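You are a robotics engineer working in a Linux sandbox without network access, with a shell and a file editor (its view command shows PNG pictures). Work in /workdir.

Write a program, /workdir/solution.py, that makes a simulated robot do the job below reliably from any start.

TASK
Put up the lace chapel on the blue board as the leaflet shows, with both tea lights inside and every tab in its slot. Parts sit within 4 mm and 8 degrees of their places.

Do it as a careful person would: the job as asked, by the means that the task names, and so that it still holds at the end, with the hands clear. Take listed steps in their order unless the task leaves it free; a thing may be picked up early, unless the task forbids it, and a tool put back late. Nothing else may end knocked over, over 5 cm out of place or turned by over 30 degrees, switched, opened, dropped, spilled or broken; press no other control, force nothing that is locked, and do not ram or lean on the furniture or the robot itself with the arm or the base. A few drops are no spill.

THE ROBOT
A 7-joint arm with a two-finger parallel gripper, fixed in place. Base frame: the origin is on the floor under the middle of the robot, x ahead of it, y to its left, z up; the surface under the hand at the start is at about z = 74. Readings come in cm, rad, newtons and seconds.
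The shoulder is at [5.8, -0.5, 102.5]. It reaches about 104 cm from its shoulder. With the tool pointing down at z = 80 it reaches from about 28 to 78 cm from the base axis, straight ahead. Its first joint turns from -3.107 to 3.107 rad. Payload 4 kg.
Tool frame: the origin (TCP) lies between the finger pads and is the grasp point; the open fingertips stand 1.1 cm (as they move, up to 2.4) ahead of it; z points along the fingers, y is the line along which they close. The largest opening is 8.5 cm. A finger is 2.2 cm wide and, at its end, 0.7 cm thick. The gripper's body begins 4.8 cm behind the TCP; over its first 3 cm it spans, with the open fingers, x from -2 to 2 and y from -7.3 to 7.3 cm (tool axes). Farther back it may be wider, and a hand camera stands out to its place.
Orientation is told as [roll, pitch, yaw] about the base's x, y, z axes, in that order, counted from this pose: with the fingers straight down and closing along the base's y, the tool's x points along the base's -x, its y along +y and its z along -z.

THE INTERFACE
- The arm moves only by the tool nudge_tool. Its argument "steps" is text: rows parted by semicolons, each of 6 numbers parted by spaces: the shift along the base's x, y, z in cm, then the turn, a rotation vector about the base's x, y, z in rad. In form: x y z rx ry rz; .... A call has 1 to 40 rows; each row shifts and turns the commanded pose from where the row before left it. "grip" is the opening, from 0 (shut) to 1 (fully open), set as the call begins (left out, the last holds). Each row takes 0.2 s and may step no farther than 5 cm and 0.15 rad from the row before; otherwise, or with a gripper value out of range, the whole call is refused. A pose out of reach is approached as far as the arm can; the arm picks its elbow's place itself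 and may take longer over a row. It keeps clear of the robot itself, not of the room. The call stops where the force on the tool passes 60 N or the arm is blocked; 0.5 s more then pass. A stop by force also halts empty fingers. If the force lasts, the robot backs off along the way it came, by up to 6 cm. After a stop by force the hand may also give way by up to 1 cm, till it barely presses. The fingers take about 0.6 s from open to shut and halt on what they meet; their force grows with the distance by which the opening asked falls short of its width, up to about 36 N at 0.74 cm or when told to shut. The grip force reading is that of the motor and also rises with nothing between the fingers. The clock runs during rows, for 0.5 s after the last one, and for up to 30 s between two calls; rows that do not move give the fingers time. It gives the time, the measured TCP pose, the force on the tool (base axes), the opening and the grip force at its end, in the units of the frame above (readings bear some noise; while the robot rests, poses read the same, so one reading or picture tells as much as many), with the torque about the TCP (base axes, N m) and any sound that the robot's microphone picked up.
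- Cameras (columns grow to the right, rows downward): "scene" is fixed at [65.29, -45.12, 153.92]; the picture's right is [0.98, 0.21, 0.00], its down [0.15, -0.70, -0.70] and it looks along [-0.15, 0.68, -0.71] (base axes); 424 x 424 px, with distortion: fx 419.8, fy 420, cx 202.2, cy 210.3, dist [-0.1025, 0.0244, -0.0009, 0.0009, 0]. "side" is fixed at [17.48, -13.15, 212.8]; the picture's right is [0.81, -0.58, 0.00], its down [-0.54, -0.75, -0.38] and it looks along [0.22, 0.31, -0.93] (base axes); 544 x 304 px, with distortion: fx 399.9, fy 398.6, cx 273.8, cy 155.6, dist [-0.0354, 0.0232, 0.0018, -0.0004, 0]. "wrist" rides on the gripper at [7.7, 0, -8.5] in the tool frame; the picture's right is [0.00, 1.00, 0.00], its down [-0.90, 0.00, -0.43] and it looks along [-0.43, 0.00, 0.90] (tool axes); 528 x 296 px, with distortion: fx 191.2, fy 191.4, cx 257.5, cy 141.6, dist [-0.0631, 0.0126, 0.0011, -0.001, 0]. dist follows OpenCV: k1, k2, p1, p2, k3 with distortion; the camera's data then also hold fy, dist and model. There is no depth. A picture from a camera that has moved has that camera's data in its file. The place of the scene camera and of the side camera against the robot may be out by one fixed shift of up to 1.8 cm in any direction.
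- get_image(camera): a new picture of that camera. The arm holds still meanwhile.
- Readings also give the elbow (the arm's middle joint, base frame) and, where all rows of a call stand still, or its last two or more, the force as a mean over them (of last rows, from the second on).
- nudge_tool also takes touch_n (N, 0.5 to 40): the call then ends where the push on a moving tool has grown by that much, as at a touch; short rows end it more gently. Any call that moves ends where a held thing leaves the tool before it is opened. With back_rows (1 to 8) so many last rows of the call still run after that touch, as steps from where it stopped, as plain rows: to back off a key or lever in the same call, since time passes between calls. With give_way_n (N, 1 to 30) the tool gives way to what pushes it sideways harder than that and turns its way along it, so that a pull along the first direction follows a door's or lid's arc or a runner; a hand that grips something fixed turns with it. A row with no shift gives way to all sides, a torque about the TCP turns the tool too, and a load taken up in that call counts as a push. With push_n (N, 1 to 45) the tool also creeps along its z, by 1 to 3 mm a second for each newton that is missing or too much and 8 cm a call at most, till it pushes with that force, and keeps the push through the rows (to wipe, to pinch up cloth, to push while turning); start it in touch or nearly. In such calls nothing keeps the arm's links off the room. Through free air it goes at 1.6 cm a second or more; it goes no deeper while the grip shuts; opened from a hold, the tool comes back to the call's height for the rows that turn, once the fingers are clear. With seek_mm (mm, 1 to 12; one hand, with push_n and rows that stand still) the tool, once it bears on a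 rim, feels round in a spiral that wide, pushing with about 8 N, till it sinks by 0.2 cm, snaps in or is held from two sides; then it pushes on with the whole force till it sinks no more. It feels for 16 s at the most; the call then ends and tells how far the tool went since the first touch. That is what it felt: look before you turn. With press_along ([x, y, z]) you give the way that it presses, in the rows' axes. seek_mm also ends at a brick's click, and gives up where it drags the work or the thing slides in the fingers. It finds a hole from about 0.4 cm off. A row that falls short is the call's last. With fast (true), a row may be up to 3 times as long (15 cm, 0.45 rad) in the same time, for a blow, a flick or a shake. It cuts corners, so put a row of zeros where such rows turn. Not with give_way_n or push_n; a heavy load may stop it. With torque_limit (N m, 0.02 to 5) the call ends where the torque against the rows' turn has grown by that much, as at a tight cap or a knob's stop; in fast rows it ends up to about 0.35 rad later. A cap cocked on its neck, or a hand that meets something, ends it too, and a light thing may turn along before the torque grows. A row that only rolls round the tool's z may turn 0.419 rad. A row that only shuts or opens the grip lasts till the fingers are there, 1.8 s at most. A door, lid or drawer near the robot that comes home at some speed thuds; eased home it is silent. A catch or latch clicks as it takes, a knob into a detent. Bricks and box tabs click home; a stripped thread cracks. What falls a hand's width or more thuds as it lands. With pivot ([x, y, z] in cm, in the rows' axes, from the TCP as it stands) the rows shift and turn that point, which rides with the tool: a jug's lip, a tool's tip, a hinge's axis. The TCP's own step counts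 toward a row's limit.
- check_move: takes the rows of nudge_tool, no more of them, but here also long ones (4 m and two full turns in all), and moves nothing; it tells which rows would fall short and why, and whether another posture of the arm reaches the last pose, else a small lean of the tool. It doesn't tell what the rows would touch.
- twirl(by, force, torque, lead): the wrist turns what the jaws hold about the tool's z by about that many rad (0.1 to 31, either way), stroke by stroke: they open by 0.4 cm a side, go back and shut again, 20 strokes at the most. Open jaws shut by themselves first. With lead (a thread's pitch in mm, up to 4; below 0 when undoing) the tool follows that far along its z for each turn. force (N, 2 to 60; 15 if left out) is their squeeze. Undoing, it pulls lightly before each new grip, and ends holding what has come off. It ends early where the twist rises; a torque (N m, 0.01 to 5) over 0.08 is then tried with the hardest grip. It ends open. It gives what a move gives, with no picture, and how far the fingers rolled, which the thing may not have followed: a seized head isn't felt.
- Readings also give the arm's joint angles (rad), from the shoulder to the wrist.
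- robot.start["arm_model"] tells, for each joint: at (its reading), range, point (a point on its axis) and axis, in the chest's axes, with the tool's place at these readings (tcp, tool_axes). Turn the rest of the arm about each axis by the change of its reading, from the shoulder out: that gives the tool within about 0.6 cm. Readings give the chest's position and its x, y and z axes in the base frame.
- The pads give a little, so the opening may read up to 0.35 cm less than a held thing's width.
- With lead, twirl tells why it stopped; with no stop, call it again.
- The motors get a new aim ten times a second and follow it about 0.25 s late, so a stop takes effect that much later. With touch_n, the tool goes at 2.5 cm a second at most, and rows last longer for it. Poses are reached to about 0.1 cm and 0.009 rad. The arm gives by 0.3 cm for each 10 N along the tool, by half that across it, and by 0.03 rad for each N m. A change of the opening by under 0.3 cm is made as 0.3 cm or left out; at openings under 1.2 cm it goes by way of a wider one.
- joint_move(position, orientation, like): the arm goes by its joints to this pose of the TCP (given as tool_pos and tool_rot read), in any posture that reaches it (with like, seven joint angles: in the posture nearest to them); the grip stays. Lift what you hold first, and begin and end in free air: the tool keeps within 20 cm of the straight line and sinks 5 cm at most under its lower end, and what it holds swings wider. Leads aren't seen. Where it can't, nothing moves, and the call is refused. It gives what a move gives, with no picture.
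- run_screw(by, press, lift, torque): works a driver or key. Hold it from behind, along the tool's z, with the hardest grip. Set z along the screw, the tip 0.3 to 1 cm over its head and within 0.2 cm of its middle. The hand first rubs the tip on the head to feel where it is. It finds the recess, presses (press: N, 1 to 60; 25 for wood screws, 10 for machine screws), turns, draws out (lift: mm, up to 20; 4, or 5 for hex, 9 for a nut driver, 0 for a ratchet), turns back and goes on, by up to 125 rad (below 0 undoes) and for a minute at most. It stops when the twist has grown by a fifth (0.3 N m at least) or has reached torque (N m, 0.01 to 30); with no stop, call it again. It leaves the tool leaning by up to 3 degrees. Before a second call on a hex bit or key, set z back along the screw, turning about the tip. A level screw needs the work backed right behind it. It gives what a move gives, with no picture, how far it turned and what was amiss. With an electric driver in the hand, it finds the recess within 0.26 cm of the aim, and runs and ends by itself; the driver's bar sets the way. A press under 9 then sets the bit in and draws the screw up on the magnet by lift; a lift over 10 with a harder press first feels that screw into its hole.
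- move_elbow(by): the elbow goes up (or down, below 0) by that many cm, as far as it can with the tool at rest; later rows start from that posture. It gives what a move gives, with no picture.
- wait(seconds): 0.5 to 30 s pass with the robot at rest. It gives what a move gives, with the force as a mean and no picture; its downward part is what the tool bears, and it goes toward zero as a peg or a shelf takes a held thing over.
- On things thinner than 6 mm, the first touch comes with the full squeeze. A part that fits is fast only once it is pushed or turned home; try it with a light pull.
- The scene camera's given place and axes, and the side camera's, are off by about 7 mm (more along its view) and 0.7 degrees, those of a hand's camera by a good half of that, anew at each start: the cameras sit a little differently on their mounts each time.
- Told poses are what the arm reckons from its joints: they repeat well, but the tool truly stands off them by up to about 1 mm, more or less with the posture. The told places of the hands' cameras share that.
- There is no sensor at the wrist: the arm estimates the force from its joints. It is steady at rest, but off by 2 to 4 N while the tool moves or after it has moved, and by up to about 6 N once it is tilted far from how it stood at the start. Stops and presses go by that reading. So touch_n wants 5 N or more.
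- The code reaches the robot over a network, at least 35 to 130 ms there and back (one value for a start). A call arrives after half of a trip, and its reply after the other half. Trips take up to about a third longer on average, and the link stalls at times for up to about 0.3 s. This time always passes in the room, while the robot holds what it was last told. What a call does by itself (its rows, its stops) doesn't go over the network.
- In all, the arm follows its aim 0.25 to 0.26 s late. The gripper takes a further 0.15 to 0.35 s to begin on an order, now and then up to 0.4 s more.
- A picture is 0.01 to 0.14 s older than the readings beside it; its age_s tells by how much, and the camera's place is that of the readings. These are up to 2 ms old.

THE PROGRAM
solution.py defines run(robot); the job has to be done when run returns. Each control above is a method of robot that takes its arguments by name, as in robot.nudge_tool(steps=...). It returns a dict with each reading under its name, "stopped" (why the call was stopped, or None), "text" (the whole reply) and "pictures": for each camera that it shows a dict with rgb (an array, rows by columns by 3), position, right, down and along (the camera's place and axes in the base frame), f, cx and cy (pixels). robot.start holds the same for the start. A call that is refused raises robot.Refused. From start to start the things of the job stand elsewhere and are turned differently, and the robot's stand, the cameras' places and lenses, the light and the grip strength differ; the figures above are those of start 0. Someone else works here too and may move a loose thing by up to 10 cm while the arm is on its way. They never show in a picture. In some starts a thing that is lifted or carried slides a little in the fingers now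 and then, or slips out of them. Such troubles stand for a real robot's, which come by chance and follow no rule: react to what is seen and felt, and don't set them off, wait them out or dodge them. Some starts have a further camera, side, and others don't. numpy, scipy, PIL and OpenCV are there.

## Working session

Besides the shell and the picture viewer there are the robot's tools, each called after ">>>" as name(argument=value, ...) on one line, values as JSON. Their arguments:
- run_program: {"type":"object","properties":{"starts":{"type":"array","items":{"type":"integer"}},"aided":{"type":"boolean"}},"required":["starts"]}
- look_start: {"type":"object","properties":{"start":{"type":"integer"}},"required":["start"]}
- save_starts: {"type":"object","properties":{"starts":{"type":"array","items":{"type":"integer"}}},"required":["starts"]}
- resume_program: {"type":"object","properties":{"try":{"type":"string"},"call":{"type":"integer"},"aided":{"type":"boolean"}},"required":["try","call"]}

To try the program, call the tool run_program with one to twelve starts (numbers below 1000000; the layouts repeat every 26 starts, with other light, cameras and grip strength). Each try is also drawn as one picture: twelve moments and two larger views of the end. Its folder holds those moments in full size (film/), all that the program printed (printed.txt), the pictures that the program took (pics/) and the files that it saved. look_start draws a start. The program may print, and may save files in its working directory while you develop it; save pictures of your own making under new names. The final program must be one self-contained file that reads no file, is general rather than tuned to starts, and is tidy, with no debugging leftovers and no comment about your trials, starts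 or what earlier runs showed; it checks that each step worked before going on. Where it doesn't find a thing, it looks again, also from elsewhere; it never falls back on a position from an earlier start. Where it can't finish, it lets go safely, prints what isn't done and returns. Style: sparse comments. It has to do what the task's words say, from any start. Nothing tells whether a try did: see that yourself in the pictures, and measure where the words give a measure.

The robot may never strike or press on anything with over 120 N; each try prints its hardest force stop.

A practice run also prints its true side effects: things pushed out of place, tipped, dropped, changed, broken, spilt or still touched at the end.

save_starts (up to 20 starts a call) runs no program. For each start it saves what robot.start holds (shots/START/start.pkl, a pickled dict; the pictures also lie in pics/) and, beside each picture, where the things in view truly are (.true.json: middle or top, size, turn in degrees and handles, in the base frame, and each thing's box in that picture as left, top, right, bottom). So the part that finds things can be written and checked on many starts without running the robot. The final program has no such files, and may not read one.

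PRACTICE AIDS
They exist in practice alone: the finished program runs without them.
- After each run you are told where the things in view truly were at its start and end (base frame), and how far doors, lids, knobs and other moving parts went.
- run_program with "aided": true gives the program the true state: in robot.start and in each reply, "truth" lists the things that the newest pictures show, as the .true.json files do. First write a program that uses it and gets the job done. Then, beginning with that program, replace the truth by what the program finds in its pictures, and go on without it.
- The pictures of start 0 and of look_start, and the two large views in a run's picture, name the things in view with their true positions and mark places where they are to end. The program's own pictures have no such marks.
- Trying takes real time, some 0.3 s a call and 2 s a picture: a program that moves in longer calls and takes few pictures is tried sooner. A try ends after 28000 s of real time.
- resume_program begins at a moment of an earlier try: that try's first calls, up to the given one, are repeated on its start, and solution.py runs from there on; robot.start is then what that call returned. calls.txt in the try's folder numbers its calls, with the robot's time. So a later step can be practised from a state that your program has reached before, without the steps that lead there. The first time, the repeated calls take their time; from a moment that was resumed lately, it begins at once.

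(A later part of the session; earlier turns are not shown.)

```bash
cd /workdir && cat src/25_fallen.py
```

```text
# ---------------------------------------------------------------- finding a part in any attitude

def free_seats(things, kinds):
    taken = [thing.base for thing in things]
    return [seat for plate in things for seat in plate.seats if seat.kind in kinds and seat not in taken]


def open_slots(things):
    return [seat.bodies[0] for seat in free_seats(things, PANELS)]


def evidence(view, kind, things):
    """1 where a pixel looks like a part of this kind that is not among the things, -1 where it is bare, else 0."""
    def cover(*kinds):
        return grown(view.draw([body for thing in things if thing.kind in kinds for body in
                                ([carry(thing.pose, hull('spire'))] if thing.kind == 'spire' else thing.bodies)]))

    layers, covered = view.layers, cover('leaflet', *HEIGHT)
    light = cv2.GaussianBlur(layers['light'], (0, 0), 0.7)
    warm = cv2.GaussianBlur(layers['r'] - layers['b'], (0, 0), 0.7) / (3 * light + 0.1)
    sure = ~view.fingers
    slots = grown(view.draw([slot[4:] for slot in open_slots(things)]))
    rings = view.draw([carry(seat.pose, circle(2.9, 0.2)) for plate in things for seat in plate.seats
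                       if seat.kind == 'tea light'])
    if kind == 'fence':
        blue = view.decks & cover('board') & (1 - covered)
        shown = np.select([cover('narrow rack', 'wide rack') > 0, blue > 0], [layers['gold'], ramp(warm, -0.02, 0.03)],
                          layers['yellow'] * grown(layers['gold'], 15))
        explained = cover(kind, 'leaflet', 'tea light', 'roof', 'spire') | rings
    elif kind in ('fir', 'roof', 'spire'):
        shown = layers['green' if kind == 'fir' else 'red']
        explained = cover('leaflet', *([kind] if kind == 'fir' else ['roof', 'spire']))
    else:
        if kind == 'tea light':
            tint, sign = ramp(warm, 0.17, 0.14), ramp(warm, 0.025, 0.05)
        else:
            rough = cv2.GaussianBlur(abs(light - cv2.medianBlur(light, 5)), (0, 0), 1.3) / np.sqrt(light + 0.1)
            tint = ramp(warm, 0.14, 0.1) * ramp(light, 0.45, 0.65)
            sign = 1 - grown(ramp(rough / (np.median(rough[sure]) + 1e-4), 3, 1.8))
        decks = 1 - grown(1 - view.decks)
        shown = tint * ramp(warm, -0.09, -0.05) * np.maximum.reduce([sign, ramp(light, 1.4, 1.7), decks]) * (1 - slots)
        sure, explained = sure & (cover(*PLATES) == decks), covered
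    shown = cv2.morphologyEx((shown * (1 - explained)).astype(np.float32), cv2.MORPH_CLOSE,
                             np.ones([9 if kind == 'fence' else 5] * 2))
    return cv2.GaussianBlur(sure * (shown * (1 - explained) - (1 - shown) * (1 - (covered | slots))), (0, 0), 0.6)


def mark_evidence(views, kind, things):
    for view in views:
        view.decks = view.draw([thing.bodies[0][4:] for thing in things if thing.kind in PLATES])
        view.hide([body for thing in things if thing.kind in ('roof', 'spire', 'leaflet') for body in thing.bodies])
        view.layers[kind] = evidence(view, kind, things)


def rim_marks(view, T, kind, reach):
    """Finds the outermost change of colour across each point of a silhouette where the evidence for the part ends."""
    points, tangents, across = silhouette(view, T, kind)
    spots, along, across = carry(T, points), tangents @ T[:3, :3].T, across @ T[:3, :3].T
    offsets = np.arange(-reach - 0.28, reach + 0.29, 0.04)
    *colours, found = [np.nan_to_num(profiles(view, view.layers[layer], spots, along, across, offsets, 0.25))
                       for layer in ('r', 'g', 'b', kind)]
    change = norm(ndimage.gaussian_filter1d(colours, 1.2, order=1, mode='nearest'), axis=0)
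    peaks = (change * (change == ndimage.maximum_filter1d(change, 5)))[:, 7:-7]
    peaks *= (np.maximum(found[:, :-14], found[:, 4:-10]) > 0.1) & (found[:, 14:] < -0.3)
    peaks = peaks > 0.004 + 0.5 * peaks.max(1, keepdims=True)
    seen = spots + across * offsets[-8 - peaks[:, ::-1].argmax(1), None]
    visible = (abs(found[:, len(offsets) // 2 + 7]) > 0.3) & ~view.sunk(spots)
    return Marks(view, points, tangents, seen, visible, peaks.any(1))


def overlap(views, kind, T):
    """How well a part's silhouettes coincide with the evidence near them, from 0 to 1."""
    common, either = 0, 300
    for view in views:
        bodies = Thing(kind, T).bodies
        for body in bodies:
            body[view.sunk(body), 2] = TABLE + DECK
        inside, found = view.draw(bodies), view.layers[kind]
        common += found[inside > 0].clip(0).sum()
        either += found[grown(inside, 25) > 0].clip(0).sum() - found[inside > 0].clip(None, 0).sum()
    return common / either


def absent(views, part):
    """Whether the views show bare ground where a panel should stand."""
    found = np.concatenate([[0]] + [view.layers[part.kind][view.draw(part.bodies[1:]) > 0] for view in views])
    trace('presence', part.kind, '%.2f' % (found.sum() / (abs(found).sum() + 200)), int(abs(found).sum()))
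    return found.sum() < -0.6 * (abs(found).sum() + 200)


class Volume:
    """The views' evidence for a part, less that of earlier views, gathered on a grid of cells round a point."""

    def __init__(self, views, earlier, kind, things, centre, span):
        self.cell = max(0.25, span / 100)
        self.origin, self.middle = np.r_[centre[:2] - span, TABLE - 1], middle(kind)
        self.points = 0.94 * (cloud(kind) - self.middle)
        shape = (np.array([2 * span, 2 * span, 24]) / self.cell).astype(int)
        grid = np.moveaxis(np.indices(shape, np.float32), 0, -1)
        grid *= self.cell
        grid += self.origin

        def mean(group, points):
            return sum(np.nan_to_num(v.read(v.layers[kind], points)) * ~v.sunk(points) / len(group) for v in group)

        self.values = piecemeal(lambda slab: mean(views, slab) - np.maximum(mean(earlier, slab), 0), grid, 3)
        self.values[(grid[..., 2] < TABLE - 0.2) | (norm(grid[:, :, :1, :2], axis=-1) < 22)] = -2
        lonely = KDTree(clouds(things)[:, :2]).query(grid[:, :, :1, :2])[0]
        self.values[(lonely > 12) & (grid[..., 2] > TABLE + 11) | (lonely > 35)] = -2

        def fill(body, margin, value):
            box = tuple(map(slice, self.index(body.min(0) - 1), self.index(body.max(0) + 1)))
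            self.values[box][outside(body, grid[box]) < margin] = value

        for thing in things:
            for body in thing.bodies:
                fill(body, *((-0.2, -2) if thing.kind in PLATES else (0.02, -0.3)))
        for slot in open_slots(things):
            fill(slot, 0.25, 0.1)

    def index(self, points):
        return np.clip(np.rint((points - self.origin) / self.cell).astype(int), 0, np.array(self.values.shape) - 1)

    def score(self, turns, middles, stride=1):
        index = self.index(self.points[::stride] @ np.swapaxes(turns, -1, -2) + middles[..., None, :])
        return self.values[index[..., 0], index[..., 1], index[..., 2]].mean(-1)

    def guesses(self, level=None):
        """Poses that suit the evidence, from random ones that are improved step by step; flat ones if at a level."""
        random = np.random.default_rng(0)
        odds = np.maximum(ndimage.uniform_filter(np.maximum(self.values, 0) ** 3, 9), 1e-12).ravel()
        cells = np.unravel_index(random.choice(len(odds), 40000, p=odds / odds.sum()), self.values.shape)
        middles, turns = self.origin + self.cell * np.transpose(cells), Rotation.random(40000, random).as_matrix()
        stride, free = len(self.points) // 50 + 1, np.isin(ANY, LEVEL if level else ANY)
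        if level:
            middles[:, 2] = level + THICK / 2
            turns = Rotation.from_rotvec(random.uniform(-PI, PI, (40000, 1)) * Z).as_matrix() @ turn(PI / 2 * X)[:3, :3]
        for keep, rounds, size in ((3000, 30, 0.7), (600, 100, 0.4), (150, 200, 0.2)):
            scores = piecemeal(lambda i: self.score(turns[i], middles[i], stride), np.arange(len(turns)), 3000)
            best = np.argsort(-scores)[:keep]
            turns, middles, stride = turns[best], middles[best], stride if keep > 150 else 1
            scores = self.score(turns, middles, stride)
            for _ in range(rounds):
                step = size * free * random.normal(size=(keep, 6)) * random.random((keep, 6)) ** 2
                tried = Rotation.from_rotvec(step[:, 3:] * 0.6).as_matrix() @ turns, middles + 2 * step[:, :3]
                new = self.score(*tried, stride)
                up = new > scores
                turns[up], middles[up], scores[up] = tried[0][up], tried[1][up], new[up]
        return [shift(spot) @ turn(Rotation.from_matrix(R).as_rotvec()) @ shift(-self.middle)
                for spot, R in zip(middles, turns)]


def apart(kind, A, B):
    """How far a part's corners lie apart in two poses, whichever way round it is."""
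    return min(norm(carry(A, hull(kind)) - carry(T, hull(kind)), axis=1).max() for T in B @ symmetries(kind))


def oddness(kind, T, things):
    """Above 0 for a pose in which a part would float or be sunk into a plate."""
    points = carry(T, cloud(kind))
    sunk = np.zeros(len(points), bool)
    for plate in [thing for thing in things if thing.kind in PLATES]:
        sunk |= (abs(carry(inv(plate.pose), points)) < np.r_[PLATES[plate.kind], DECK] - 0.4).all(1)
        for seat in [seat for seat in plate.seats if seat.kind in PANELS]:
            sunk &= (abs(carry(inv(seat.pose), points))[:, :2] > [PANELS[seat.kind][0][0] + 0.35, 0.5]).any(1)
    support = min(points[:, 2].min() - TABLE, KDTree(clouds(things)).query(points)[0].min())
    return min(1.5, 0.05 * sunk.sum()) + 0.5 * (support > 1.5)


def find_fallen(views, earlier, kind, things, centre, span=18, hints=()):
    """A score, over 1 for a clear sighting, and the likeliest pose of a part that is not among the things.
    What already showed in the earlier views is something else."""
    mark_evidence(views, kind, things)
    volume = Volume(views, earlier, kind, things, centre, span)
    pivot = shift(np.concatenate(pieces(kind)).max(0) * Z / 2)
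    seats = free_seats(things, [kind])

    def fitted(T):
        T, count, _, share = refine(views, kind, T, reaches=(0.8, 0.5, 0.3, 0.2, 0.15), prior=0.3, free=ANY)
        score = share * min(1, count / 80) + overlap(views, kind, T)
        if kind == 'tea light':
            score *= 0.8 + 0.4 * np.mean([np.nan_to_num(view.read('yellow', carry(T, [2.4 * Z]))) for view in views])
        score += max([0] + [0.25 if apart(kind, T, seat.pose) < 0.5 else 0.14 * in_slot(seat, T) for seat in seats])
        score -= oddness(kind, T, things) + overlap(earlier, kind, T)
        trace('   fit %.2f' % score, count, round(share, 2), T[:3, 3].round(1), T[:3, 2].round(2), 'old %.2f' % overlap(earlier, kind, T))
        return score, T

    def best(poses, count):
        guesses = []
        for T in sorted(poses, key=lambda T: oddness(kind, T, things) - overlap(views, kind, T)):
            if len(guesses) < count and all(apart(kind, T, other) > 0.8 for other in guesses):
                guesses.append(T)
        first = max(map(fitted, guesses), key=itemgetter(0))
        turned = [first[1] @ pivot @ turn(quarters * PI / 2 * Y) @ inv(pivot) for quarters in range(4)]
        return max([first, *map(fitted, turned)], key=itemgetter(0))

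    found = [best([*volume.guesses(), *hints, *[raised(seat.pose, 0.9) for seat in seats]], 6)]
    likely = [seat.pose for seat in seats if overlap(views, kind, seat.pose) > 0.2]
    found += map(fitted, likely)
    if kind in PANELS:
        found += [fitted(raised(T, PANELS[kind][0][0] * abs(tilt)) @ turn(tilt * Y))
                  for T in likely for tilt in np.array([-1, -0.5, 0.5, 1]) / max(2, PANELS[kind][0][0])]
        found.append(best(volume.guesses(TABLE) + volume.guesses(TABLE + DECK), 3))
    return max(found, key=itemgetter(0))


def grounded(kind, T, things):
    """A measured pose, set right where the part nearly stands in a slot or lies on the table and the decks."""
    if kind in PANELS and abs(T[2, 1]) < 0.7:
        for seat in free_seats(things, [kind]):
            if in_slot(seat, T):
                twist, error = seat_error(seat, T)
                return seat.pose @ moved(twist, error * [1, 0, 1, 0, 1, 0])
        return T
    if kind == 'tea light' and abs(T[2, 2]) < 0.98:
        T = T @ turn(np.arctan2(T[2, 1], T[2, 0]) * Z)
    points = np.r_[dotted(outline(kind), 0.1)[0], cloud(kind)] if kind in PANELS else cloud(kind)
    points, pivot = carry(T, points) - (kind in PANELS) * THICK / 2 * Z, carry(T, middle(kind))
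    decks = [outside(thing.bodies[0][4:, :2], points[:, :2]) < 0 for thing in things if thing.kind in PLATES]
    room = np.minimum(points[:, 2] - TABLE - DECK * np.any(decks, 0), 0.35)
    lever = np.c_[np.ones(len(points)), np.cross(points - pivot, Z)[:, :2] * (kind in PANELS)]
    fit = linprog(X, np.r_[-lever, lever], np.r_[room, np.full(len(room), 0.35)], bounds=(-1, 1))
    if not fit.success or room.min() == 0.35:
        return T
    return shift(pivot + fit.x[0] * Z) @ turn(np.r_[fit.x[1:], 0] * (kind in PANELS)) @ shift(-pivot) @ T


def seat_error(seat, T):
    """The turn in which a part at this pose sits in a seat, and how far it is off, in the seat's axes."""
    local = inv(seat.pose) @ T
    twist = min(symmetries(seat.kind), key=lambda U: norm(gap(U, local)[3:]))
    return twist, gap(twist, local) * [1, 1, 1, 1, 1, seat.kind != 'tea light']


def in_slot(seat, T):
    """Whether a panel at this pose stands in a slot, be it only with one corner."""
    return seat.kind in PANELS and (abs(seat_error(seat, T)[1]) < [1.6, 0.3, 1.1, 0.12, 0.55, 0.1]).all()
```

```bash
cd /workdir && sed -n 1,392p src/40_job.py
```

```text
# ---------------------------------------------------------------- choosing grasps

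# The tool's pose in the held part's frame, the widths shut and open, how far the hand comes and goes along its
# fingers, a cost, and where the hand stands as it shuts, if the part only then swings into that pose.
Grip = namedtuple('Grip', 'pose width opening run cost onset', defaults=(0, 0, np.eye(4)))
SCOOP_LEANS = (0, 0.45, -0.45)
# Where the fingertips hold a sloping side from its lower edge, and how far that side is off the upright.
EAVES = {'roof': ((0, 3.3, 1.65), PI / 4), 'spire': ((0, 2.85, 1.55), 0.46)}
# Tilts in which a part can be let go on the table, each with the cost of ending there; roof and spire fall upright.
TABLE_RESTS = {'tea light': [(0, 2), (PI / 2, np.inf)], 'spire': [(0, 2), (0.4, 5), (1.87, np.inf)],
               'roof': [(0, 2), (1.15, 8)]}


def jaw(kind):
    """A part's width between the pads, and the opening that goes round it."""
    return {'tea light': (3.55, 5.2), 'spire': (1.45, 3.2)}.get(kind, (THICK, 1.3))


def closing(kind, width):
    """The openings to ask for in turn; a hard or sudden squeeze spoils a tea light, or a panel held by its edges."""
    tender = kind == 'tea light' or kind in PANELS and width > THICK
    return [width + 0.3, width - 0.02, width - 0.35] if tender else [0]


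def symmetries(kind):
    count = {'tea light': 16, 'spire': 4}.get(kind, 2)
    return np.array([turn(2 * PI * i / count * Z) for i in range(count)])


@lru_cache(None)
def grasps(kind):
    """Tool poses in a part's frame, and a cost for each."""
    poses, costs = [], []
    for lean in np.radians([*np.arange(-45, 46, 7.5), -3.5, 3.5]):
        dip = 1.1 * abs(np.sin(lean))
        if kind == 'tea light':
            tips = [(-np.sin(lean), 0.55 + dip, 0, 0)]
        elif kind == 'spire':
            tips = [(-0.8 * np.sin(lean), 6.9 + 0.4 * dip, yaw, 0) for yaw in np.arange(0.5, 4) * PI / 8]
        elif kind == 'roof':
            tips = [(-np.sin(lean), 5.05 + dip, 0, 0)]
        else:
            offsets = {'long wall': (0, 1.5, 3), 'fence': (0, 0.8, 1.6), 'fir': (0, 0.5, 1)}.get(kind, (0, 1))
            depths = {min(depth, HEIGHT[kind] - TAB - 0.45 - dip) for depth in (3.9, 3.2, 2.5, 1.8)}
            tips = [(x - 0.46 * depth * np.sin(lean), HEIGHT[kind] - depth, 0,
                     0.6 * abs(x) + 1.5 * (max(depths) - depth))
                    for x in {sign * x for x in offsets for sign in (1, -1)} for depth in depths]
        for x, z, yaw, cost in tips:
            G = turn(yaw * Z) @ shift([x, 0, z]) @ turn(lean * Y) @ DOWN @ shift(-tip_length(jaw(kind)[0]) * Z)
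            inside = carry(inv(G), cloud(kind))
            if (inside[:, 2] > -3.5 - np.clip(abs(inside[:, 0]) - 2.5, 0, 4)).all():
                poses.append(G)
                costs.append(cost + 2 * abs(lean) + 2 * lean ** 2)
    return np.array(poses), np.array(costs)


def crowding(room):
    return 2 * np.maximum(0, 1.2 - room) ** 2 + 60 * np.maximum(0, 0.4 - room)


class Access:
    """What it costs to have the hand at one place in each grasp, depending on which neighbours stand there."""

    def __init__(self, spot, fixed, changing):
        self.poses = spot.pose @ symmetries(spot.kind)[:, None] @ grasps(spot.kind)[0]
        self.shape, poses = self.poses.shape[:2], self.poses.reshape(-1, 4, 4)
        corners = np.array([(10.2, 0, -9, 1), (8.5, 0, -14.4, 1), (-6.5, 0, -8.4, 1)])
        self.base = (20 * np.maximum(0, np.maximum(strain(poses), strain(raised(poses, 5))))
                     + 0.3 * np.maximum(0, strain(raised(poses, 15))) + awkwardness(poses)
                     + 10 * np.maximum(0, TABLE + DECK + 1.5 - (poses[:, 2] @ corners.T).min(1)))
        usable = self.base < self.base.min() + 40

        def room(thing):
            points = carry(thing.pose, cloud(thing.kind))
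            points = points[norm((points - spot.pose[:3, 3])[:, :2], axis=1) < 25]
            if thing.kind == 'spire':
                points = np.concatenate([points - d * Z for d in range(0, 9)])
            distances = np.zeros(len(poses))
            distances[usable] = clearance(poses[usable], jaw(spot.kind)[1], points)
            return distances - (thing.kind == 'leaflet')

        self.room = np.min([room(thing) for thing in fixed if thing is not spot.root], 0)
        self.rooms = {thing: room(thing) for thing in changing if thing is not spot}
        self.costs = lru_cache(None)(self.costs)

    def costs(self, present):
        room = np.min([self.room] + [self.rooms[thing] for thing in present if thing in self.rooms], 0)
        return (self.base + crowding(room)).reshape(self.shape)


def plan(parts, seats, fixed):
    """The next transfer in the easiest order for a step: the part, the grip, its seat and its turn there."""
    picks = {part: Access(part, fixed, parts) for part in parts}
    puts = {seat: Access(seat, fixed + parts, seats) for seat in seats}

    @lru_cache(None)
    def best(left, filled):
        options = []
        for part, seat in product(parts, seats):
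            if part in left and seat not in filled and part.kind == seat.kind:
                pick, put = picks[part].costs(left), puts[seat].costs(filled)
                total = pick.min(0) + put.min(0) + grasps(part.kind)[1]
                g = total.argmin()
                i = pick[:, g].argmin()
                alike = puts[seat].poses[:, g, :, 0] @ picks[part].poses[i, g, :, 0] * (part.kind == 'tea light')
                first, second = symmetries(part.kind)[[i, (put[:, g] - alike).argmin()]]
                grip = Grip(first @ grasps(part.kind)[0][g], *jaw(part.kind), cost=total[g])
                neighbours = sum(norm(other.pose[:3, 3] - part.pose[:3, 3]) < 4 for other in [*left, *fixed]
                                 if other.kind in PANELS) - 1
                options.append((total[g] + 2 * (neighbours > 1) + best(left - {part}, filled | {seat})[0],
                                part, grip, seat, second @ first.T))
        return min(options, key=itemgetter(0), default=(0,))

    trace('plan cost %.1f' % best(frozenset(parts), frozenset())[0])
    return best(frozenset(parts), frozenset())[1:]


def pinches(kind):
    """Grips across a panel's edges, from every side, to several depths, and also a little askew."""
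    pad = np.array(list(product(np.linspace(-1.1, 1.1, 45), [0], np.linspace(-2.2, 0, 45))))
    styles = [(0.2, 0), (0.4, 0), (0.7, 0), (1.1, 0), (0.2, 0.22), (0.2, -0.22)]
    for (width, spot), angle, (depth, skew) in product(PINCHES[kind], np.radians(np.arange(9, 360, 18)), styles):
        frame = shift([spot, 0, HEIGHT[kind] / 2]) @ turn(PI / 2 * Y) if kind == 'long wall' else shift(spot * Z)
        R = turn(angle * X) @ turn(PI / 2 * Z) @ DOWN
        levels = pad @ R[1, :3] * np.sign(R[1, 2])
        contact = pad[abs(levels.max() - levels - depth - abs(skew) * width / 2 + 0.07) < 0.08].mean(0)
        G = frame @ turn(skew * Z) @ shift(0.07 * np.sign(R[1, 2]) * Y) @ R @ shift(-tip_length(width) * Z - contact)
        if clearance(G, width + 1.4, cloud(kind))[0] > 0.3 and abs(R[1, 2]) > 3 * abs(skew):
            yield Grip(G, width, width + 1.4, 5, 4 + 0.4 * norm(frame[:3, 3] - middle(kind)) + 15 * abs(skew)
                       + (2.7 - 1.5 * R[1, 2] ** 2) / depth + 20 * (kind == 'fir' and spot == TAB))


def aslant(end, lean, depth, slant):
    """A grip by the faces at a sheet's end, with the fingers aslant to them as they shut."""
    edge, aside = (tip_length(THICK) - depth) * Z, depth * np.tan(slant) / 2 + 0.15 * np.sign(slant)
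    return Grip(shift(end) @ turn(lean * Y) @ DOWN @ shift(-edge), THICK, 2.5, 5, 11 - 3 * depth + 4 * abs(slant),
                shift(edge) @ turn(slant * X) @ shift(aside * Y - edge))


def scoops(kind):
    """Grips in which one finger reaches under a lying panel's end."""
    for lean, depth, slant in product(SCOOP_LEANS, (1.1, 1.7), (-0.62, -0.35, 0.35, 0.62)):
        reach = outline(kind) @ turn(lean * Y)[:3, 2]
        yield aslant(outline(kind)[reach > reach.max() - 0.01].mean(0), lean, depth, slant)


def scooping(grip):
    return not np.allclose(grip.onset, np.eye(4))


@lru_cache(None)
def rescue_grips(kind):
    """Grips for a part in any attitude."""
    width, opening = jaw(kind)
    tip, usual = shift(tip_length(width) * Z), list(zip(*grasps(kind)))
    if kind in PANELS:
        half = np.array(PANELS[kind])
        for side, lean, z, depth in product((1, -1), (0.78, 1), np.arange(2.6, HEIGHT[kind] - 0.8), (1.2, 2)):
            x = np.interp(z + 0.5, half[:, 1], half[:, 0]) - depth
            usual.append((shift([side * x, 0, z]) @ turn(side * lean * Y) @ DOWN @ inv(tip), 9 - 1.5 * depth))
        for side in (1, -1):
            usual.append((shift([side * max(0, half[-1, 0] - 0.7), 0, HEIGHT[kind] - 2]) @ DOWN @ inv(tip), 7))
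    else:
        usual += [(G @ tip @ turn(lean * Y) @ inv(tip) @ shift(-0.6 * Z), cost + 3)
                  for G, cost in usual for lean in (-0.2, 0.2) if G[2, 2] > -0.8]
        if kind == 'tea light':
            usual += [(shift(1.8 * Z) @ DOWN @ G, cost) for G, cost in usual]
        elif kind == 'spire':
            usual += [(shift(7.8 * Z) @ turn(lean * Y) @ DOWN @ shift([x, 0, depth]) @ inv(tip), 8 - 3 * depth)
                      for lean, x, depth in product((0.95, 1.2, 1.45, 1.7), (0, 0.5), (0.5, 0.8))]
    grips = [Grip(G, width, opening, 5, cost) for G, cost in usual]
    if kind in EAVES:
        spot, slope = EAVES[kind]
        grips += [Grip(shift(spot) @ turn(slope * X) @ turn(lean * Y) @ shift(-tip_length(THICK) * Z), THICK, 1.3, 5, 6)
                  for lean in (0, 0.5, -0.5)]
    if kind == 'roof':
        grips += [aslant(HEIGHT[kind] * Z, 0, 1.4, slant) for slant in (0.12, 0.24, 0.36)]
    return grips + [*scoops(kind), *pinches(kind)] if kind in PANELS else grips


def effort(poses, width, opening, things):
    """What it costs to take or leave a part at each of these poses, coming and going along the fingers."""
    stages = [poses @ shift(-d * Z) for d in (0, 2.5, 5)]
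    stages += [raised(stages[-1], 5), raised(poses, 1.4), raised(poses, 3)]
    tilt = np.arccos(np.clip(-poses[:, 2, 2], -1, 1))
    plates = [thing for thing in things if thing.kind in PLATES]
    floor = np.min([headroom(poses, size, plates) for size in (width, opening)], 0)
    costs = (20 * np.max([strain(stage).clip(0) for stage in stages], 0) + awkwardness(poses)
             + 2 * tilt ** 2 + 100 * (tilt > 1.25) - 300 * floor.clip(None, 0))
    usable = costs < 60
    points = clouds([thing for thing in things if thing.kind not in PLATES])
    points = points[norm(points - poses[:, :3, 3].mean(0), axis=1) < 14 + 2.5 * (points[:, 2] - TABLE)]
    costs[usable] += crowding(np.min([clearance(stage[usable], opening, points) for stage in stages]
                                     + [clearance(poses[usable], width, points)], 0))
    return np.where(usable, costs, 1000)


def efforts(kind, T, grips, things, taking):
    """The effort for a part at one pose, for each of its turns and each grip."""
    blocks = []
    for (width, opening), group in groupby(grips, itemgetter(1, 2)):
        tools = T @ symmetries(kind)[:, None] @ [grip.pose @ grip.onset if taking else grip.pose for grip in group]
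        opening = opening if taking else loosened(width, opening)
        blocks.append(effort(tools.reshape(-1, 4, 4), width, opening, things).reshape(tools.shape[:2]))
    return np.concatenate(blocks, 1)


def loosened(width, opening):
    return 1.3 if width == THICK else opening


def overhangs(kind, things):
    """Places on the decks where a panel can lie with its end over the edge, ready to be scooped."""
    tree, grips, options = KDTree(clouds([thing for thing in things if thing.kind not in PLATES])), [*scoops(kind)], []
    for plate, side, lean in product([thing for thing in things if thing.kind in PLATES], range(4), SCOOP_LEANS):
        out, half = np.roll(PLATES[plate.kind], side)
        lying = turn(PI / 2 * Z) @ turn(PI / 2 * X) @ turn(-lean * Y) @ shift(-middle(kind))
        inset = max(0.6, carry(lying, outline(kind))[:, 0].max() - 2.6)
        for along in np.linspace(2.5 - half, half - 2.5, int(half)):
            spot = turn(side * PI / 2 * Z) @ shift([out - inset, along, DECK + THICK / 2])
            place = Thing('deck', spot @ lying, plate)
            if tree.query(carry(place.pose, cloud(kind)))[0].min() > 1:
                cost = (efforts(kind, place.pose, grips, things, True) + [grip.cost for grip in grips]).min()
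                options.append((cost - 0.3 * min(8, tree.query(carry(place.pose, middle(kind)))[0]), place))
    chosen = []
    for cost, place in sorted(options, key=itemgetter(0)):
        if cost < 60 and all(apart(kind, place.pose, other.pose) > 5 for other in chosen):
            chosen.append(place)
    return chosen[:10]


def shunning(poses, tried):
    return sum(8 * (norm(poses - T, axis=(-2, -1)) < 1.2) for T in tried)


def plan_rescue(part, rests, things, shunned):
    """The first transfer in the easiest chain that takes a part to a seat of its own, by way of other resting places.
    Each rest is a place and what it costs to end there; the shunned tool poses have been tried."""
    kind, turns, grips = part.kind, symmetries(part.kind), rescue_grips(part.kind)
    own = np.array([grip.cost for grip in grips])
    loose = np.array([grip.width != THICK for grip in grips]) * (1000 if kind == 'fir' else 30)
    tools = part.pose @ turns[:, None] @ [grip.pose for grip in grips]
    upright = abs(part.pose[2, 1]) < 0.15
    prying = np.array([scooping(grip) for grip in grips]) * 30 * (upright if kind in PANELS else not upright)
    start = efforts(kind, part.pose, grips, things, True) + own + prying + shunning(tools, shunned)
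    leave = np.array([efforts(kind, raised(place.pose, 0.9 * (place.kind == 'deck')), grips, things, False)
                      + loose * (place.kind in PANELS) for place, _ in rests])
    values = np.array([value for _, value in rests], float)
    onward = (leave.min(1) + values[:, None]).min(0) + own
    for r in np.flatnonzero(np.isinf(values)):
        values[r] = 6 + (efforts(kind, rests[r][0].pose, grips, things, True) + onward).min()
    total = start.min(0) + leave.min(1) + values[:, None]
    r, g = np.unravel_index(total.argmin(), total.shape)
    trace('RESCUE cost %.1f = pick %.1f (own %.1f) put %.1f then %.1f' % (total[r, g], start[:, g].min(), own[g], leave[r, :, g].min(), values[r]), 'w', grips[g][1:3], 'at', grips[g].pose[:3, 3].round(1), 'dir', grips[g].pose[:3, 2].round(2), 'to', rests[r][0].kind, rests[r][0].root.kind)
    first, second = turns[start[:, g].argmin()], turns[leave[r, :, g].argmin()]
    return grips[g]._replace(pose=first @ grips[g].pose, cost=total[r, g]), rests[r][0], second @ first.T


def lies_flat(part):
    return part.kind in PANELS and abs(part.pose[2, 1]) > 0.992


def touches(part, way, plates):
    """Poses from which the shut fingers can move a part: on its face if it lies flat, else behind it."""
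    body, centre = carry(part.pose, cloud(part.kind)), carry(part.pose, middle(part.kind))
    tip, heading = shift(-tip_length(0) * Z), np.arctan2(way[1], way[0])
    if lies_flat(part):
        face = shift(centre + THICK / 2 * Z) @ DOWN
        return [face @ turn(yaw * Z) @ turn(lean * Y) @ shift(1.1 * np.sign(lean) * X) @ tip
                for yaw in np.arange(12) * PI / 6 for lean in (0, 0.3, -0.3, 0.6, -0.6)]
    across, found = np.cross(way, Z), []
    for aside in (0, 2, -2, 3.5, -3.5) if part.kind in PANELS else [0]:
        lane = body[abs((body - centre) @ across - aside) < 0.8]
        if len(lane) < 3:
            continue
        spot = centre + aside * across + ((lane - centre) @ way).min() * way + max(TABLE + 0.03 - centre[2], -1) * Z
        poses = np.array([shift(spot - (1.9 - 0.3 * (quarters % 2)) * way) @ turn((heading + quarters * PI / 2) * Z)
                          @ DOWN @ tip for quarters in range(4)])
        while headroom(np.array([shift(d * way) @ poses[0] for d in range(6)]), 0, plates).min() < 0.15:
            poses = raised(poses, 0.04)
        found += [T for T in poses if T[2, 3] - tip_length(0) < lane[:, 2].max() - 0.2]
    return found


def plan_slide(part, things, area, shunned):
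    """The cost and the poses of a stroke with shut fingers that slides a part to where it is easier to take."""
    body, centre = carry(part.pose, cloud(part.kind)), carry(part.pose, middle(part.kind))
    plates, options = [thing for thing in things if thing.kind in PLATES], [(np.inf,)]
    level = unit(np.cross(part.pose[:3, 1] + 0.1 * part.pose[:3, 2], Z))
    grips = rescue_grips(part.kind)
    own, slack = [grip.cost for grip in grips], 0.5 if lies_flat(part) else 1
    lengths = (2, 4, 7) if part.kind in PANELS else (2, 3.6)
    choices = (range(8), lengths, (0, 0.7, -0.7)) if lies_flat(part) else (range(0, 8, 2), lengths, [0])

    def move(step, spin):
        return shift(centre + step) @ turn(spin * Z) @ shift(-centre)

    for eighths, length, spin in product(*choices):
        way = carry(turn(eighths * PI / 4 * Z), level)
        swept = np.array([carry(move(s * length * way, s * spin), body) for s in np.linspace(0, 1, 30)])
        free = np.array([outside(piece, swept) for thing in things for piece in thing.bodies])
        ends, starts = np.array([centre, centre + (length + 0.5) * way])[:, :2], touches(part, way, plates)
        if not starts or ((free[:, 0] > 0.3) & (free.min(1) < -0.03)).sum() > 3 or outside(area, ends[1]) > -0.5:
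            continue
        stroke = np.array([move(s * (length + slack) * way, 1.35 * s * spin) @ starts for s in np.linspace(0, 1, 4)])
        costs = np.max([effort(poses, 0, 0, things) for poses in stroke], 0) + shunning(stroke[-1], shunned)
        costs += abs((stroke[0, :, :3] @ [0, 0, tip_length(0), 1] - centre) @ np.cross(way, Z)) * (not lies_flat(part))
        after = efforts(part.kind, move(length * way, spin) @ part.pose, grips, things, True) + own
        brink = any(outside(plate.bodies[0][4:, :2], ends).prod() < 0 for plate in plates)
        options.append((costs.min() + min(after.min() + length, 65 - length) + 4 * abs(spin) + 12 * brink,
                        *stroke[:, costs.argmin()]))
        trace('   slide', way.round(2), length, spin, brink, 'cost %.1f then %.1f' % (costs.min(), after.min()))
    return min(options, key=itemgetter(0))


# ---------------------------------------------------------------- the job

LIFT = 2.5  # how far a part is drawn up before it travels
EASY, CRAMPED = 60, 150  # the most that such a move may cost
WANTED = [('board', 1, 0.55), ('narrow rack', 1, 0.6), ('wide rack', 1, 0.6), ('spire', 1, 0.62), ('roof', 1, 0.42),
          ('tea light', 2, 0.72)]
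OVERVIEWS = [[(70, 30, 30), (20, 30, 30), (-30, 30, 30), (-45, 38, 50), (-10, 38, 50), (25, 38, 50), (60, 38, 50)],
             [(85, 30, 40), (45, 50, 55), (45, 25, 26), (5, 50, 55), (-5, 25, 26), (-30, 50, 55), (-65, 30, 40)]]


def offsets(grip):
    """Where else to try a slot, along and across it, the likeliest first."""
    doubt = np.array((0.06, 0.06) if not grip.run else (0.15, 0.05) if grip.width == THICK else (0.05, 0.2))
    grid = 0.09 * np.array(list(product(range(-6, 7), repeat=2)))
    odds = norm(grid / doubt, axis=1)
    return [(0, 0)] + [grid[i] for i in np.argsort(odds, kind='stable')[1:] if odds[i] < 3.1]


def overview(azimuth, tilt, radius=42):
    return (shift(SHOULDER) @ turn(np.radians(azimuth) * Z) @ shift([radius, 0, 26]) @ turn(-np.radians(tilt) * Y)
            @ turn(PI * Z) @ DOWN @ shift(-CAMERA))


def viewpoints(point, obstacles, count, distance=26):
    """Tool poses that show a point from directions as unlike each other as the arm and the room allow."""
    azimuth = np.arctan2(point[1], point[0] - SHOULDER[0])
    ways = np.concatenate([circle(np.sin(a), np.cos(a), 12) for a in np.radians([3, 25, 40, 52])])
    hands = np.array([turn(azimuth * Z) @ turn(-tilt * Y) @ turn((PI + spin) * Z) @ DOWN @ shift(-CAMERA)
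                      for spin in (0, 0.8, -0.8, 1.6, -1.6) for tilt in (0, 0.35, 0.7, -0.3)])
    poses = (np.array([shift(point + distance * way) for way in ways])[:, None] @ hands).reshape(-1, 4, 4)
    x, y, z = (inv(poses @ LENS) @ np.r_[point, 1])[:, :3].T
    poses = poses[(abs(x) < 0.9 * z) & (abs(y + 0.3 * z) < 0.22 * z) & (strain(poses) < -0.5)]
    poses = poses[clearance(poses, 5.2, obstacles) > 3]
    if not len(poses):
        return []
    eyes, chosen = (poses @ LENS)[:, :3, 3], [0]
    while len(chosen) < count:
        chosen.append(norm(eyes[:, None] - eyes[chosen], axis=-1).min(1).round(1).argmax())
    return [poses[i] for i in [0] + sorted(set(chosen) - {0}, key=lambda i: joints(poses[i])[0][5])]


def low_way(poses, hold, things, area):
    """Bends a way round or closely over the things, so that a tea light stays level on it and cannot fall far."""
    points, ends = clouds(things), (np.array(poses)[[0, -1]] @ hold)[:, :3, 3]
    grid = KDTree(np.mgrid[-10:100:1.5, -90:90:1.5].reshape(2, -1).T)
    tops = np.array([points[near, 2].max(initial=TABLE + DECK) - TABLE
                     for near in KDTree(points[:, :2]).query_ball_point(grid.data, 4.3)])
    beyond = abs(norm(grid.data - SHOULDER[:2], axis=1) - 50) - 20
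    toll = 1 + (tops - 5).clip(0) ** 2 + 4 * (outside(area, grid.data) + 1).clip(0) ** 2 + beyond.clip(0) ** 2
    first, *cells = grid.query(ends[:, :2])[1]
    before = dijkstra(grid.sparse_distance_matrix(grid, 3.5).multiply(toll).tocsr(), True, first, True)[1]
    while cells[0] != first:
        cells.insert(0, before[cells[0]])
    spots = [ends[0, :2], *grid.data[cells[1:-1]], ends[1, :2]]
    yaws = [np.arctan2(T[1, 0] - T[0, 1], T[0, 0] + T[1, 1]) for T in np.array(poses) @ hold]

    @lru_cache(None)
    def lowest(i, j):
        options = np.array([flat(*spots[i], yaws[j], TABLE + DECK + h) @ inv(hold) for h in np.arange(2, 14, 0.25)])
        distances = norm(points[:, :2] - spots[i], axis=1)
        under = points[distances < 3.4, 2].max(initial=TABLE)
        lack = np.max([1 - clearance(options, jaw('tea light')[0], points[distances < 30]), (strain(options) - 0.4) / 2,
                       under + 1.1 - (options @ hold)[:, 2, 3]], 0).clip(0)
        return options[lack.argmin()] if lack.min() < 0.4 else None

    # The hand turns on the way, at its end or at its beginning.
    even = np.linspace(0, 1, 2 * max(len(spots), len(yaws)))
    early, late = (2 * even).clip(0, 1), (2 * even - 1).clip(0, 1)
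    timings = np.transpose([(even, early, late), (even, late, early)], (1, 2, 0)) * [len(spots) - 1, len(yaws) - 1]
    paths = [[lowest(*step) for step in np.unique(timing, axis=0)] for timing in timings.round().astype(int)]
    path = min([path for path in paths if all(T is not None for T in path)], default=[],
               key=lambda path: sum((T[2, 3] - TABLE) ** 2 * (0.3 + away(T, U)) for T, U in zip(path, path[1:])))
    return [raised(T, max(A[2, 3], B[2, 3]) - T[2, 3]) for A, B in zip(path, path[1:]) for T in (A, B)]
```

```bash
cd /workdir && python3 fin.py; cp solution.py keep/final_065.py; cp -r src src_bak11; ls runs/065_start631; grep -n "TROUBLE\|FOUND\|jam\|RESCUE\|PUSH\|presence\|STATE" runs/065_start631/log.txt | tail -50 | cut -c1-220
```

```text
unused score in search
unused score in search
1939 lines
calls.pkl
calls.txt
cases.pkl
film
film.png
log.txt
pics
printed.txt
solution.py
states.pkl
view1004.pkl
view1006.pkl
view1009.pkl
view1011.pkl
view1013.pkl
view1015.pkl
view1017.pkl
view1019.pkl
view1021.pkl
view1023.pkl
view1025.pkl
view1027.pkl
view1029.pkl
view1031.pkl
view1033.pkl
view1035.pkl
view229.pkl
view231.pkl
view233.pkl
view235.pkl
view237.pkl
view239.pkl
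view241.pkl
view243.pkl
view270.pkl
view272.pkl
view274.pkl
view277.pkl
view279.pkl
view281.pkl
view283.pkl
view285.pkl
view467.pkl
view470.pkl
view473.pkl
view475.pkl
view477.pkl
view479.pkl
view482.pkl
view484.pkl
view509.pkl
view511.pkl
view514.pkl
view517.pkl
view520.pkl
view522.pkl
view524.pkl
view526.pkl
view682.pkl
view684.pkl
view686.pkl
view688.pkl
view690.pkl
view692.pkl
view694.pkl
view697.pkl
view738.pkl
view740.pkl
view742.pkl
view744.pkl
view746.pkl
view748.pkl
view750.pkl
view752.pkl
view754.pkl
view756.pkl
view758.pkl
view760.pkl
view762.pkl
view764.pkl
view766.pkl
view769.pkl
view780.pkl
view782.pkl
view784.pkl
view786.pkl
view788.pkl
view790.pkl
view792.pkl
view795.pkl
view805.pkl
view807.pkl
view809.pkl
view811.pkl
view813.pkl
view815.pkl
view817.pkl
view820.pkl
view823.pkl
view825.pkl
view827.pkl
view829.pkl
view831.pkl
view833.pkl
view835.pkl
view837.pkl
view846.pkl
view848.pkl
view850.pkl
view852.pkl
view854.pkl
view856.pkl
view858.pkl
view860.pkl
view868.pkl
view870.pkl
view872.pkl
view874.pkl
view876.pkl
view878.pkl
view880.pkl
view882.pkl
view892.pkl
view894.pkl
view896.pkl
view898.pkl
view900.pkl
view902.pkl
view904.pkl
view906.pkl
view924.pkl
view926.pkl
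view928.pkl
view930.pkl
view932.pkl
view934.pkl
view936.pkl
view938.pkl
view962.pkl
view964.pkl
view967.pkl
view969.pkl
view971.pkl
view973.pkl
view976.pkl
view979.pkl
195: 243  344.2 FOUND 1.82 ('long wall', [[-0.768, -0.638, 0.064, 47.967], [0.63, -0.769, -0.105, 23.481], [0.116, -0.04, 0.992, 75.346], [0.0, 0.0, 0.0, 1.0]])
197: 243  344.2 RESCUE cost 2.3 = pick 1.2 (own 1.0) put 1.0 then 0.0 w (0.25, 1.3) at [-0.   0.   5.8] dir [ 0.  0. -1.] to long wall board
247: 285  419.1 FOUND 1.84 ('long wall', [[-0.768, -0.64, -0.001, 48.124], [0.64, -0.768, 0.005, 23.239], [-0.004, 0.003, 1.0, 74.671], [0.0, 0.0, 0.0, 1.0]])
406: 484  709.4 FOUND 1.82 ('roof', [[0.758, 0.652, 0.007, 50.312], [-0.652, 0.758, 0.002, 26.295], [-0.004, -0.006, 1.0, 80.283], [0.0, 0.0, 0.0, 1.0]])
408: 484  709.4 RESCUE cost 0.5 = pick 0.2 (own 0.0) put 0.2 then 0.0 w (0.25, 1.3) at [-0.   0.   7.5] dir [ 0.  0. -1.] to roof board
446: 526  779.4 FOUND 1.85 ('roof', [[0.765, 0.644, 0.012, 50.583], [-0.644, 0.765, 0.013, 26.05], [-0.001, -0.017, 1.0, 80.284], [0.0, 0.0, 0.0, 1.0]])
564: 677 1001.3 TROUBLE the part left the tool [ 55.6   17.43 -39.91] 87.45
598: 697 1030.7 FOUND 1.62 ('fir', [[-0.761, -0.489, 0.427, 55.568], [0.649, -0.573, 0.501, 17.382], [0.0, 0.658, 0.753, 75.661], [0.0, 0.0, 0.0, 1.0]])
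600: 697 1030.7 RESCUE cost 77.0 = pick 76.9 (own 10.2) put 0.2 then 0.0 w (0.25, 2.5) at [-0.   0.  10.5] dir [ 0.  0. -1.] to fir board
667: 752 1139.8 FOUND 1.50 ('fir', [[-0.761, -0.488, 0.428, 55.565], [0.649, -0.577, 0.496, 17.39], [0.005, 0.655, 0.755, 75.626], [0.0, 0.0, 0.0, 1.0]])
669: 752 1139.8 RESCUE cost 77.0 = pick 76.9 (own 10.2) put 0.2 then 0.0 w (0.25, 2.5) at [-0.   0.  10.5] dir [ 0.  0. -1.] to fir board
707: 769 1194.9 FOUND 1.54 ('fir', [[-0.754, -0.498, 0.429, 55.552], [0.657, -0.57, 0.493, 17.407], [-0.001, 0.654, 0.757, 75.624], [0.0, 0.0, 0.0, 1.0]])
709: 769 1194.9 RESCUE cost 76.6 = pick 76.4 (own 7.3) put 0.2 then 0.0 w (0.25, 2.5) at [-0.   0.   9.9] dir [ 0.  0. -1.] to fir board
715: 775 1234.0 jam 1.04 [3.  3.8 4.6]
717: 778 1239.7 TROUBLE the fingers did not get the fir [ 57.83  20.01 -41.12] 86.3
752: 795 1266.5 FOUND 1.19 ('fir', [[-0.79, -0.451, 0.415, 53.598], [0.613, -0.589, 0.526, 14.741], [0.008, 0.67, 0.742, 75.725], [0.0, 0.0, 0.0, 1.0]])
753: 795 1266.5 RESCUE cost 10.0 = pick 9.9 (own 8.4) put 0.2 then 0.0 w (0.25, 2.5) at [-0.   0.   9.9] dir [ 0.  0. -1.] to fir board
755: 800 1303.3 jam 1.76 [3.9 0.6 1.2]
757: 803 1308.1 TROUBLE the fingers did not get the fir [ 54.33  15.53 -37.91] 87.01
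792: 820 1332.9 FOUND 1.04 ('fir', [[0.738, 0.65, 0.18, 51.903], [-0.674, 0.719, 0.167, 12.631], [-0.021, -0.245, 0.969, 75.344], [0.0, 0.0, 0.0, 1.0]])
826: 837 1375.6 FOUND 1.03 ('fir', [[-0.734, -0.654, 0.183, 51.899], [0.679, -0.715, 0.167, 12.625], [0.022, 0.247, 0.969, 75.3], [0.0, 0.0, 0.0, 1.0]])
828: 837 1375.6 RESCUE cost 1.7 = pick 1.6 (own 0.7) put 0.1 then 0.0 w (0.25, 1.3) at [-1.   0.   7.7] dir [ 0.06  0.   -1.  ] to fir board
832: 844 1415.6 TROUBLE the fingers did not get the fir [ 55.28  13.88 -43.69] 87.55
865: 860 1442.4 FOUND 1.32 ('fir', [[-0.659, -0.649, -0.382, 55.043], [0.753, -0.564, -0.339, 16.125], [0.005, -0.511, 0.86, 75.77], [0.0, 0.0, 0.0, 1.0]])
866: 860 1442.4 RESCUE cost 0.8 = pick 0.7 (own 0.0) put 0.1 then 0.0 w (0.25, 1.3) at [-0.   0.   7.7] dir [ 0.  0. -1.] to fir board
870: 866 1473.8 TROUBLE the fingers did not get the fir [ 50.25  11.81 -48.56] 86.86
903: 882 1497.9 FOUND 1.14 ('fir', [[-0.667, -0.629, -0.4, 55.178], [0.745, -0.564, -0.356, 16.307], [-0.001, -0.535, 0.845, 75.75], [0.0, 0.0, 0.0, 1.0]])
904: 882 1497.9 RESCUE cost 1.5 = pick 1.4 (own 0.0) put 0.1 then 0.0 w (0.25, 1.3) at [-0.   0.   7.7] dir [ 0.  0. -1.] to fir board
908: 889 1534.2 TROUBLE the fingers did not get the fir [ 50.08  11.76 131.81] 86.57
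941: 906 1565.0 FOUND 1.13 ('fir', [[-0.746, -0.665, -0.023, 52.25], [0.666, -0.745, -0.037, 12.993], [0.007, -0.043, 0.999, 74.433], [0.0, 0.0, 0.0, 1.0]])
957: 921 1603.4 presence fence 0.69 1342
958: 921 1603.4 presence fence 0.49 903
959: 921 1603.4 presence fence 0.61 1172
960: 921 1603.4 presence fence 0.70 1462
961: 921 1603.4 presence fir 0.25 1347
962: 921 1603.4 presence fir 0.55 1747
963: 921 1603.4 presence fir 0.38 2131
989: 938 1630.3 FOUND 1.54 ('spire', [[0.851, 0.497, -0.17, 38.652], [-0.525, 0.798, -0.296, 28.269], [-0.012, 0.341, 0.94, 86.317], [0.0, 0.0, 0.0, 1.0]])
991: 938 1630.3 RESCUE cost 0.3 = pick 0.2 (own 0.0) put 0.0 then 0.0 w (1.45, 3.2) at [-0.  -0.   9.3] dir [ 0.  0. -1.] to spire board
1029: 979 1693.6 FOUND 1.56 ('roof', [[0.748, 0.664, -0.011, 46.933], [-0.664, 0.747, -0.03, 22.065], [-0.012, 0.03, 0.999, 80.509], [0.0, 0.0, 0.0, 1.0]])
1031: 979 1693.6 RESCUE cost 0.4 = pick 0.2 (own 0.0) put 0.2 then 0.0 w (0.25, 1.3) at [-0.   0.   7.5] dir [ 0.  0. -1.] to roof board
1070:1019 1758.1 FOUND 1.73 ('spire', [[0.743, 0.668, -0.034, 39.136], [-0.669, 0.744, 0.003, 28.646], [0.027, 0.021, 0.999, 85.92], [0.0, 0.0, 0.0, 1.0]])
1093:1035 1789.8 FOUND 1.81 ('roof', [[0.746, 0.665, -0.01, 47.379], [-0.665, 0.746, -0.03, 21.72], [-0.012, 0.029, 1.0, 80.509], [0.0, 0.0, 0.0, 1.0]])
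1106:1052 1826.3 presence fence 0.69 1360
1107:1052 1826.3 presence fence 0.53 857
1108:1052 1826.3 presence fence 0.55 972
1109:1052 1826.3 presence fence 0.66 1375
1110:1052 1826.3 presence fir 0.25 1357
1111:1052 1826.3 presence fir 0.53 1729
1112:1052 1826.3 presence fir 0.37 2111
```

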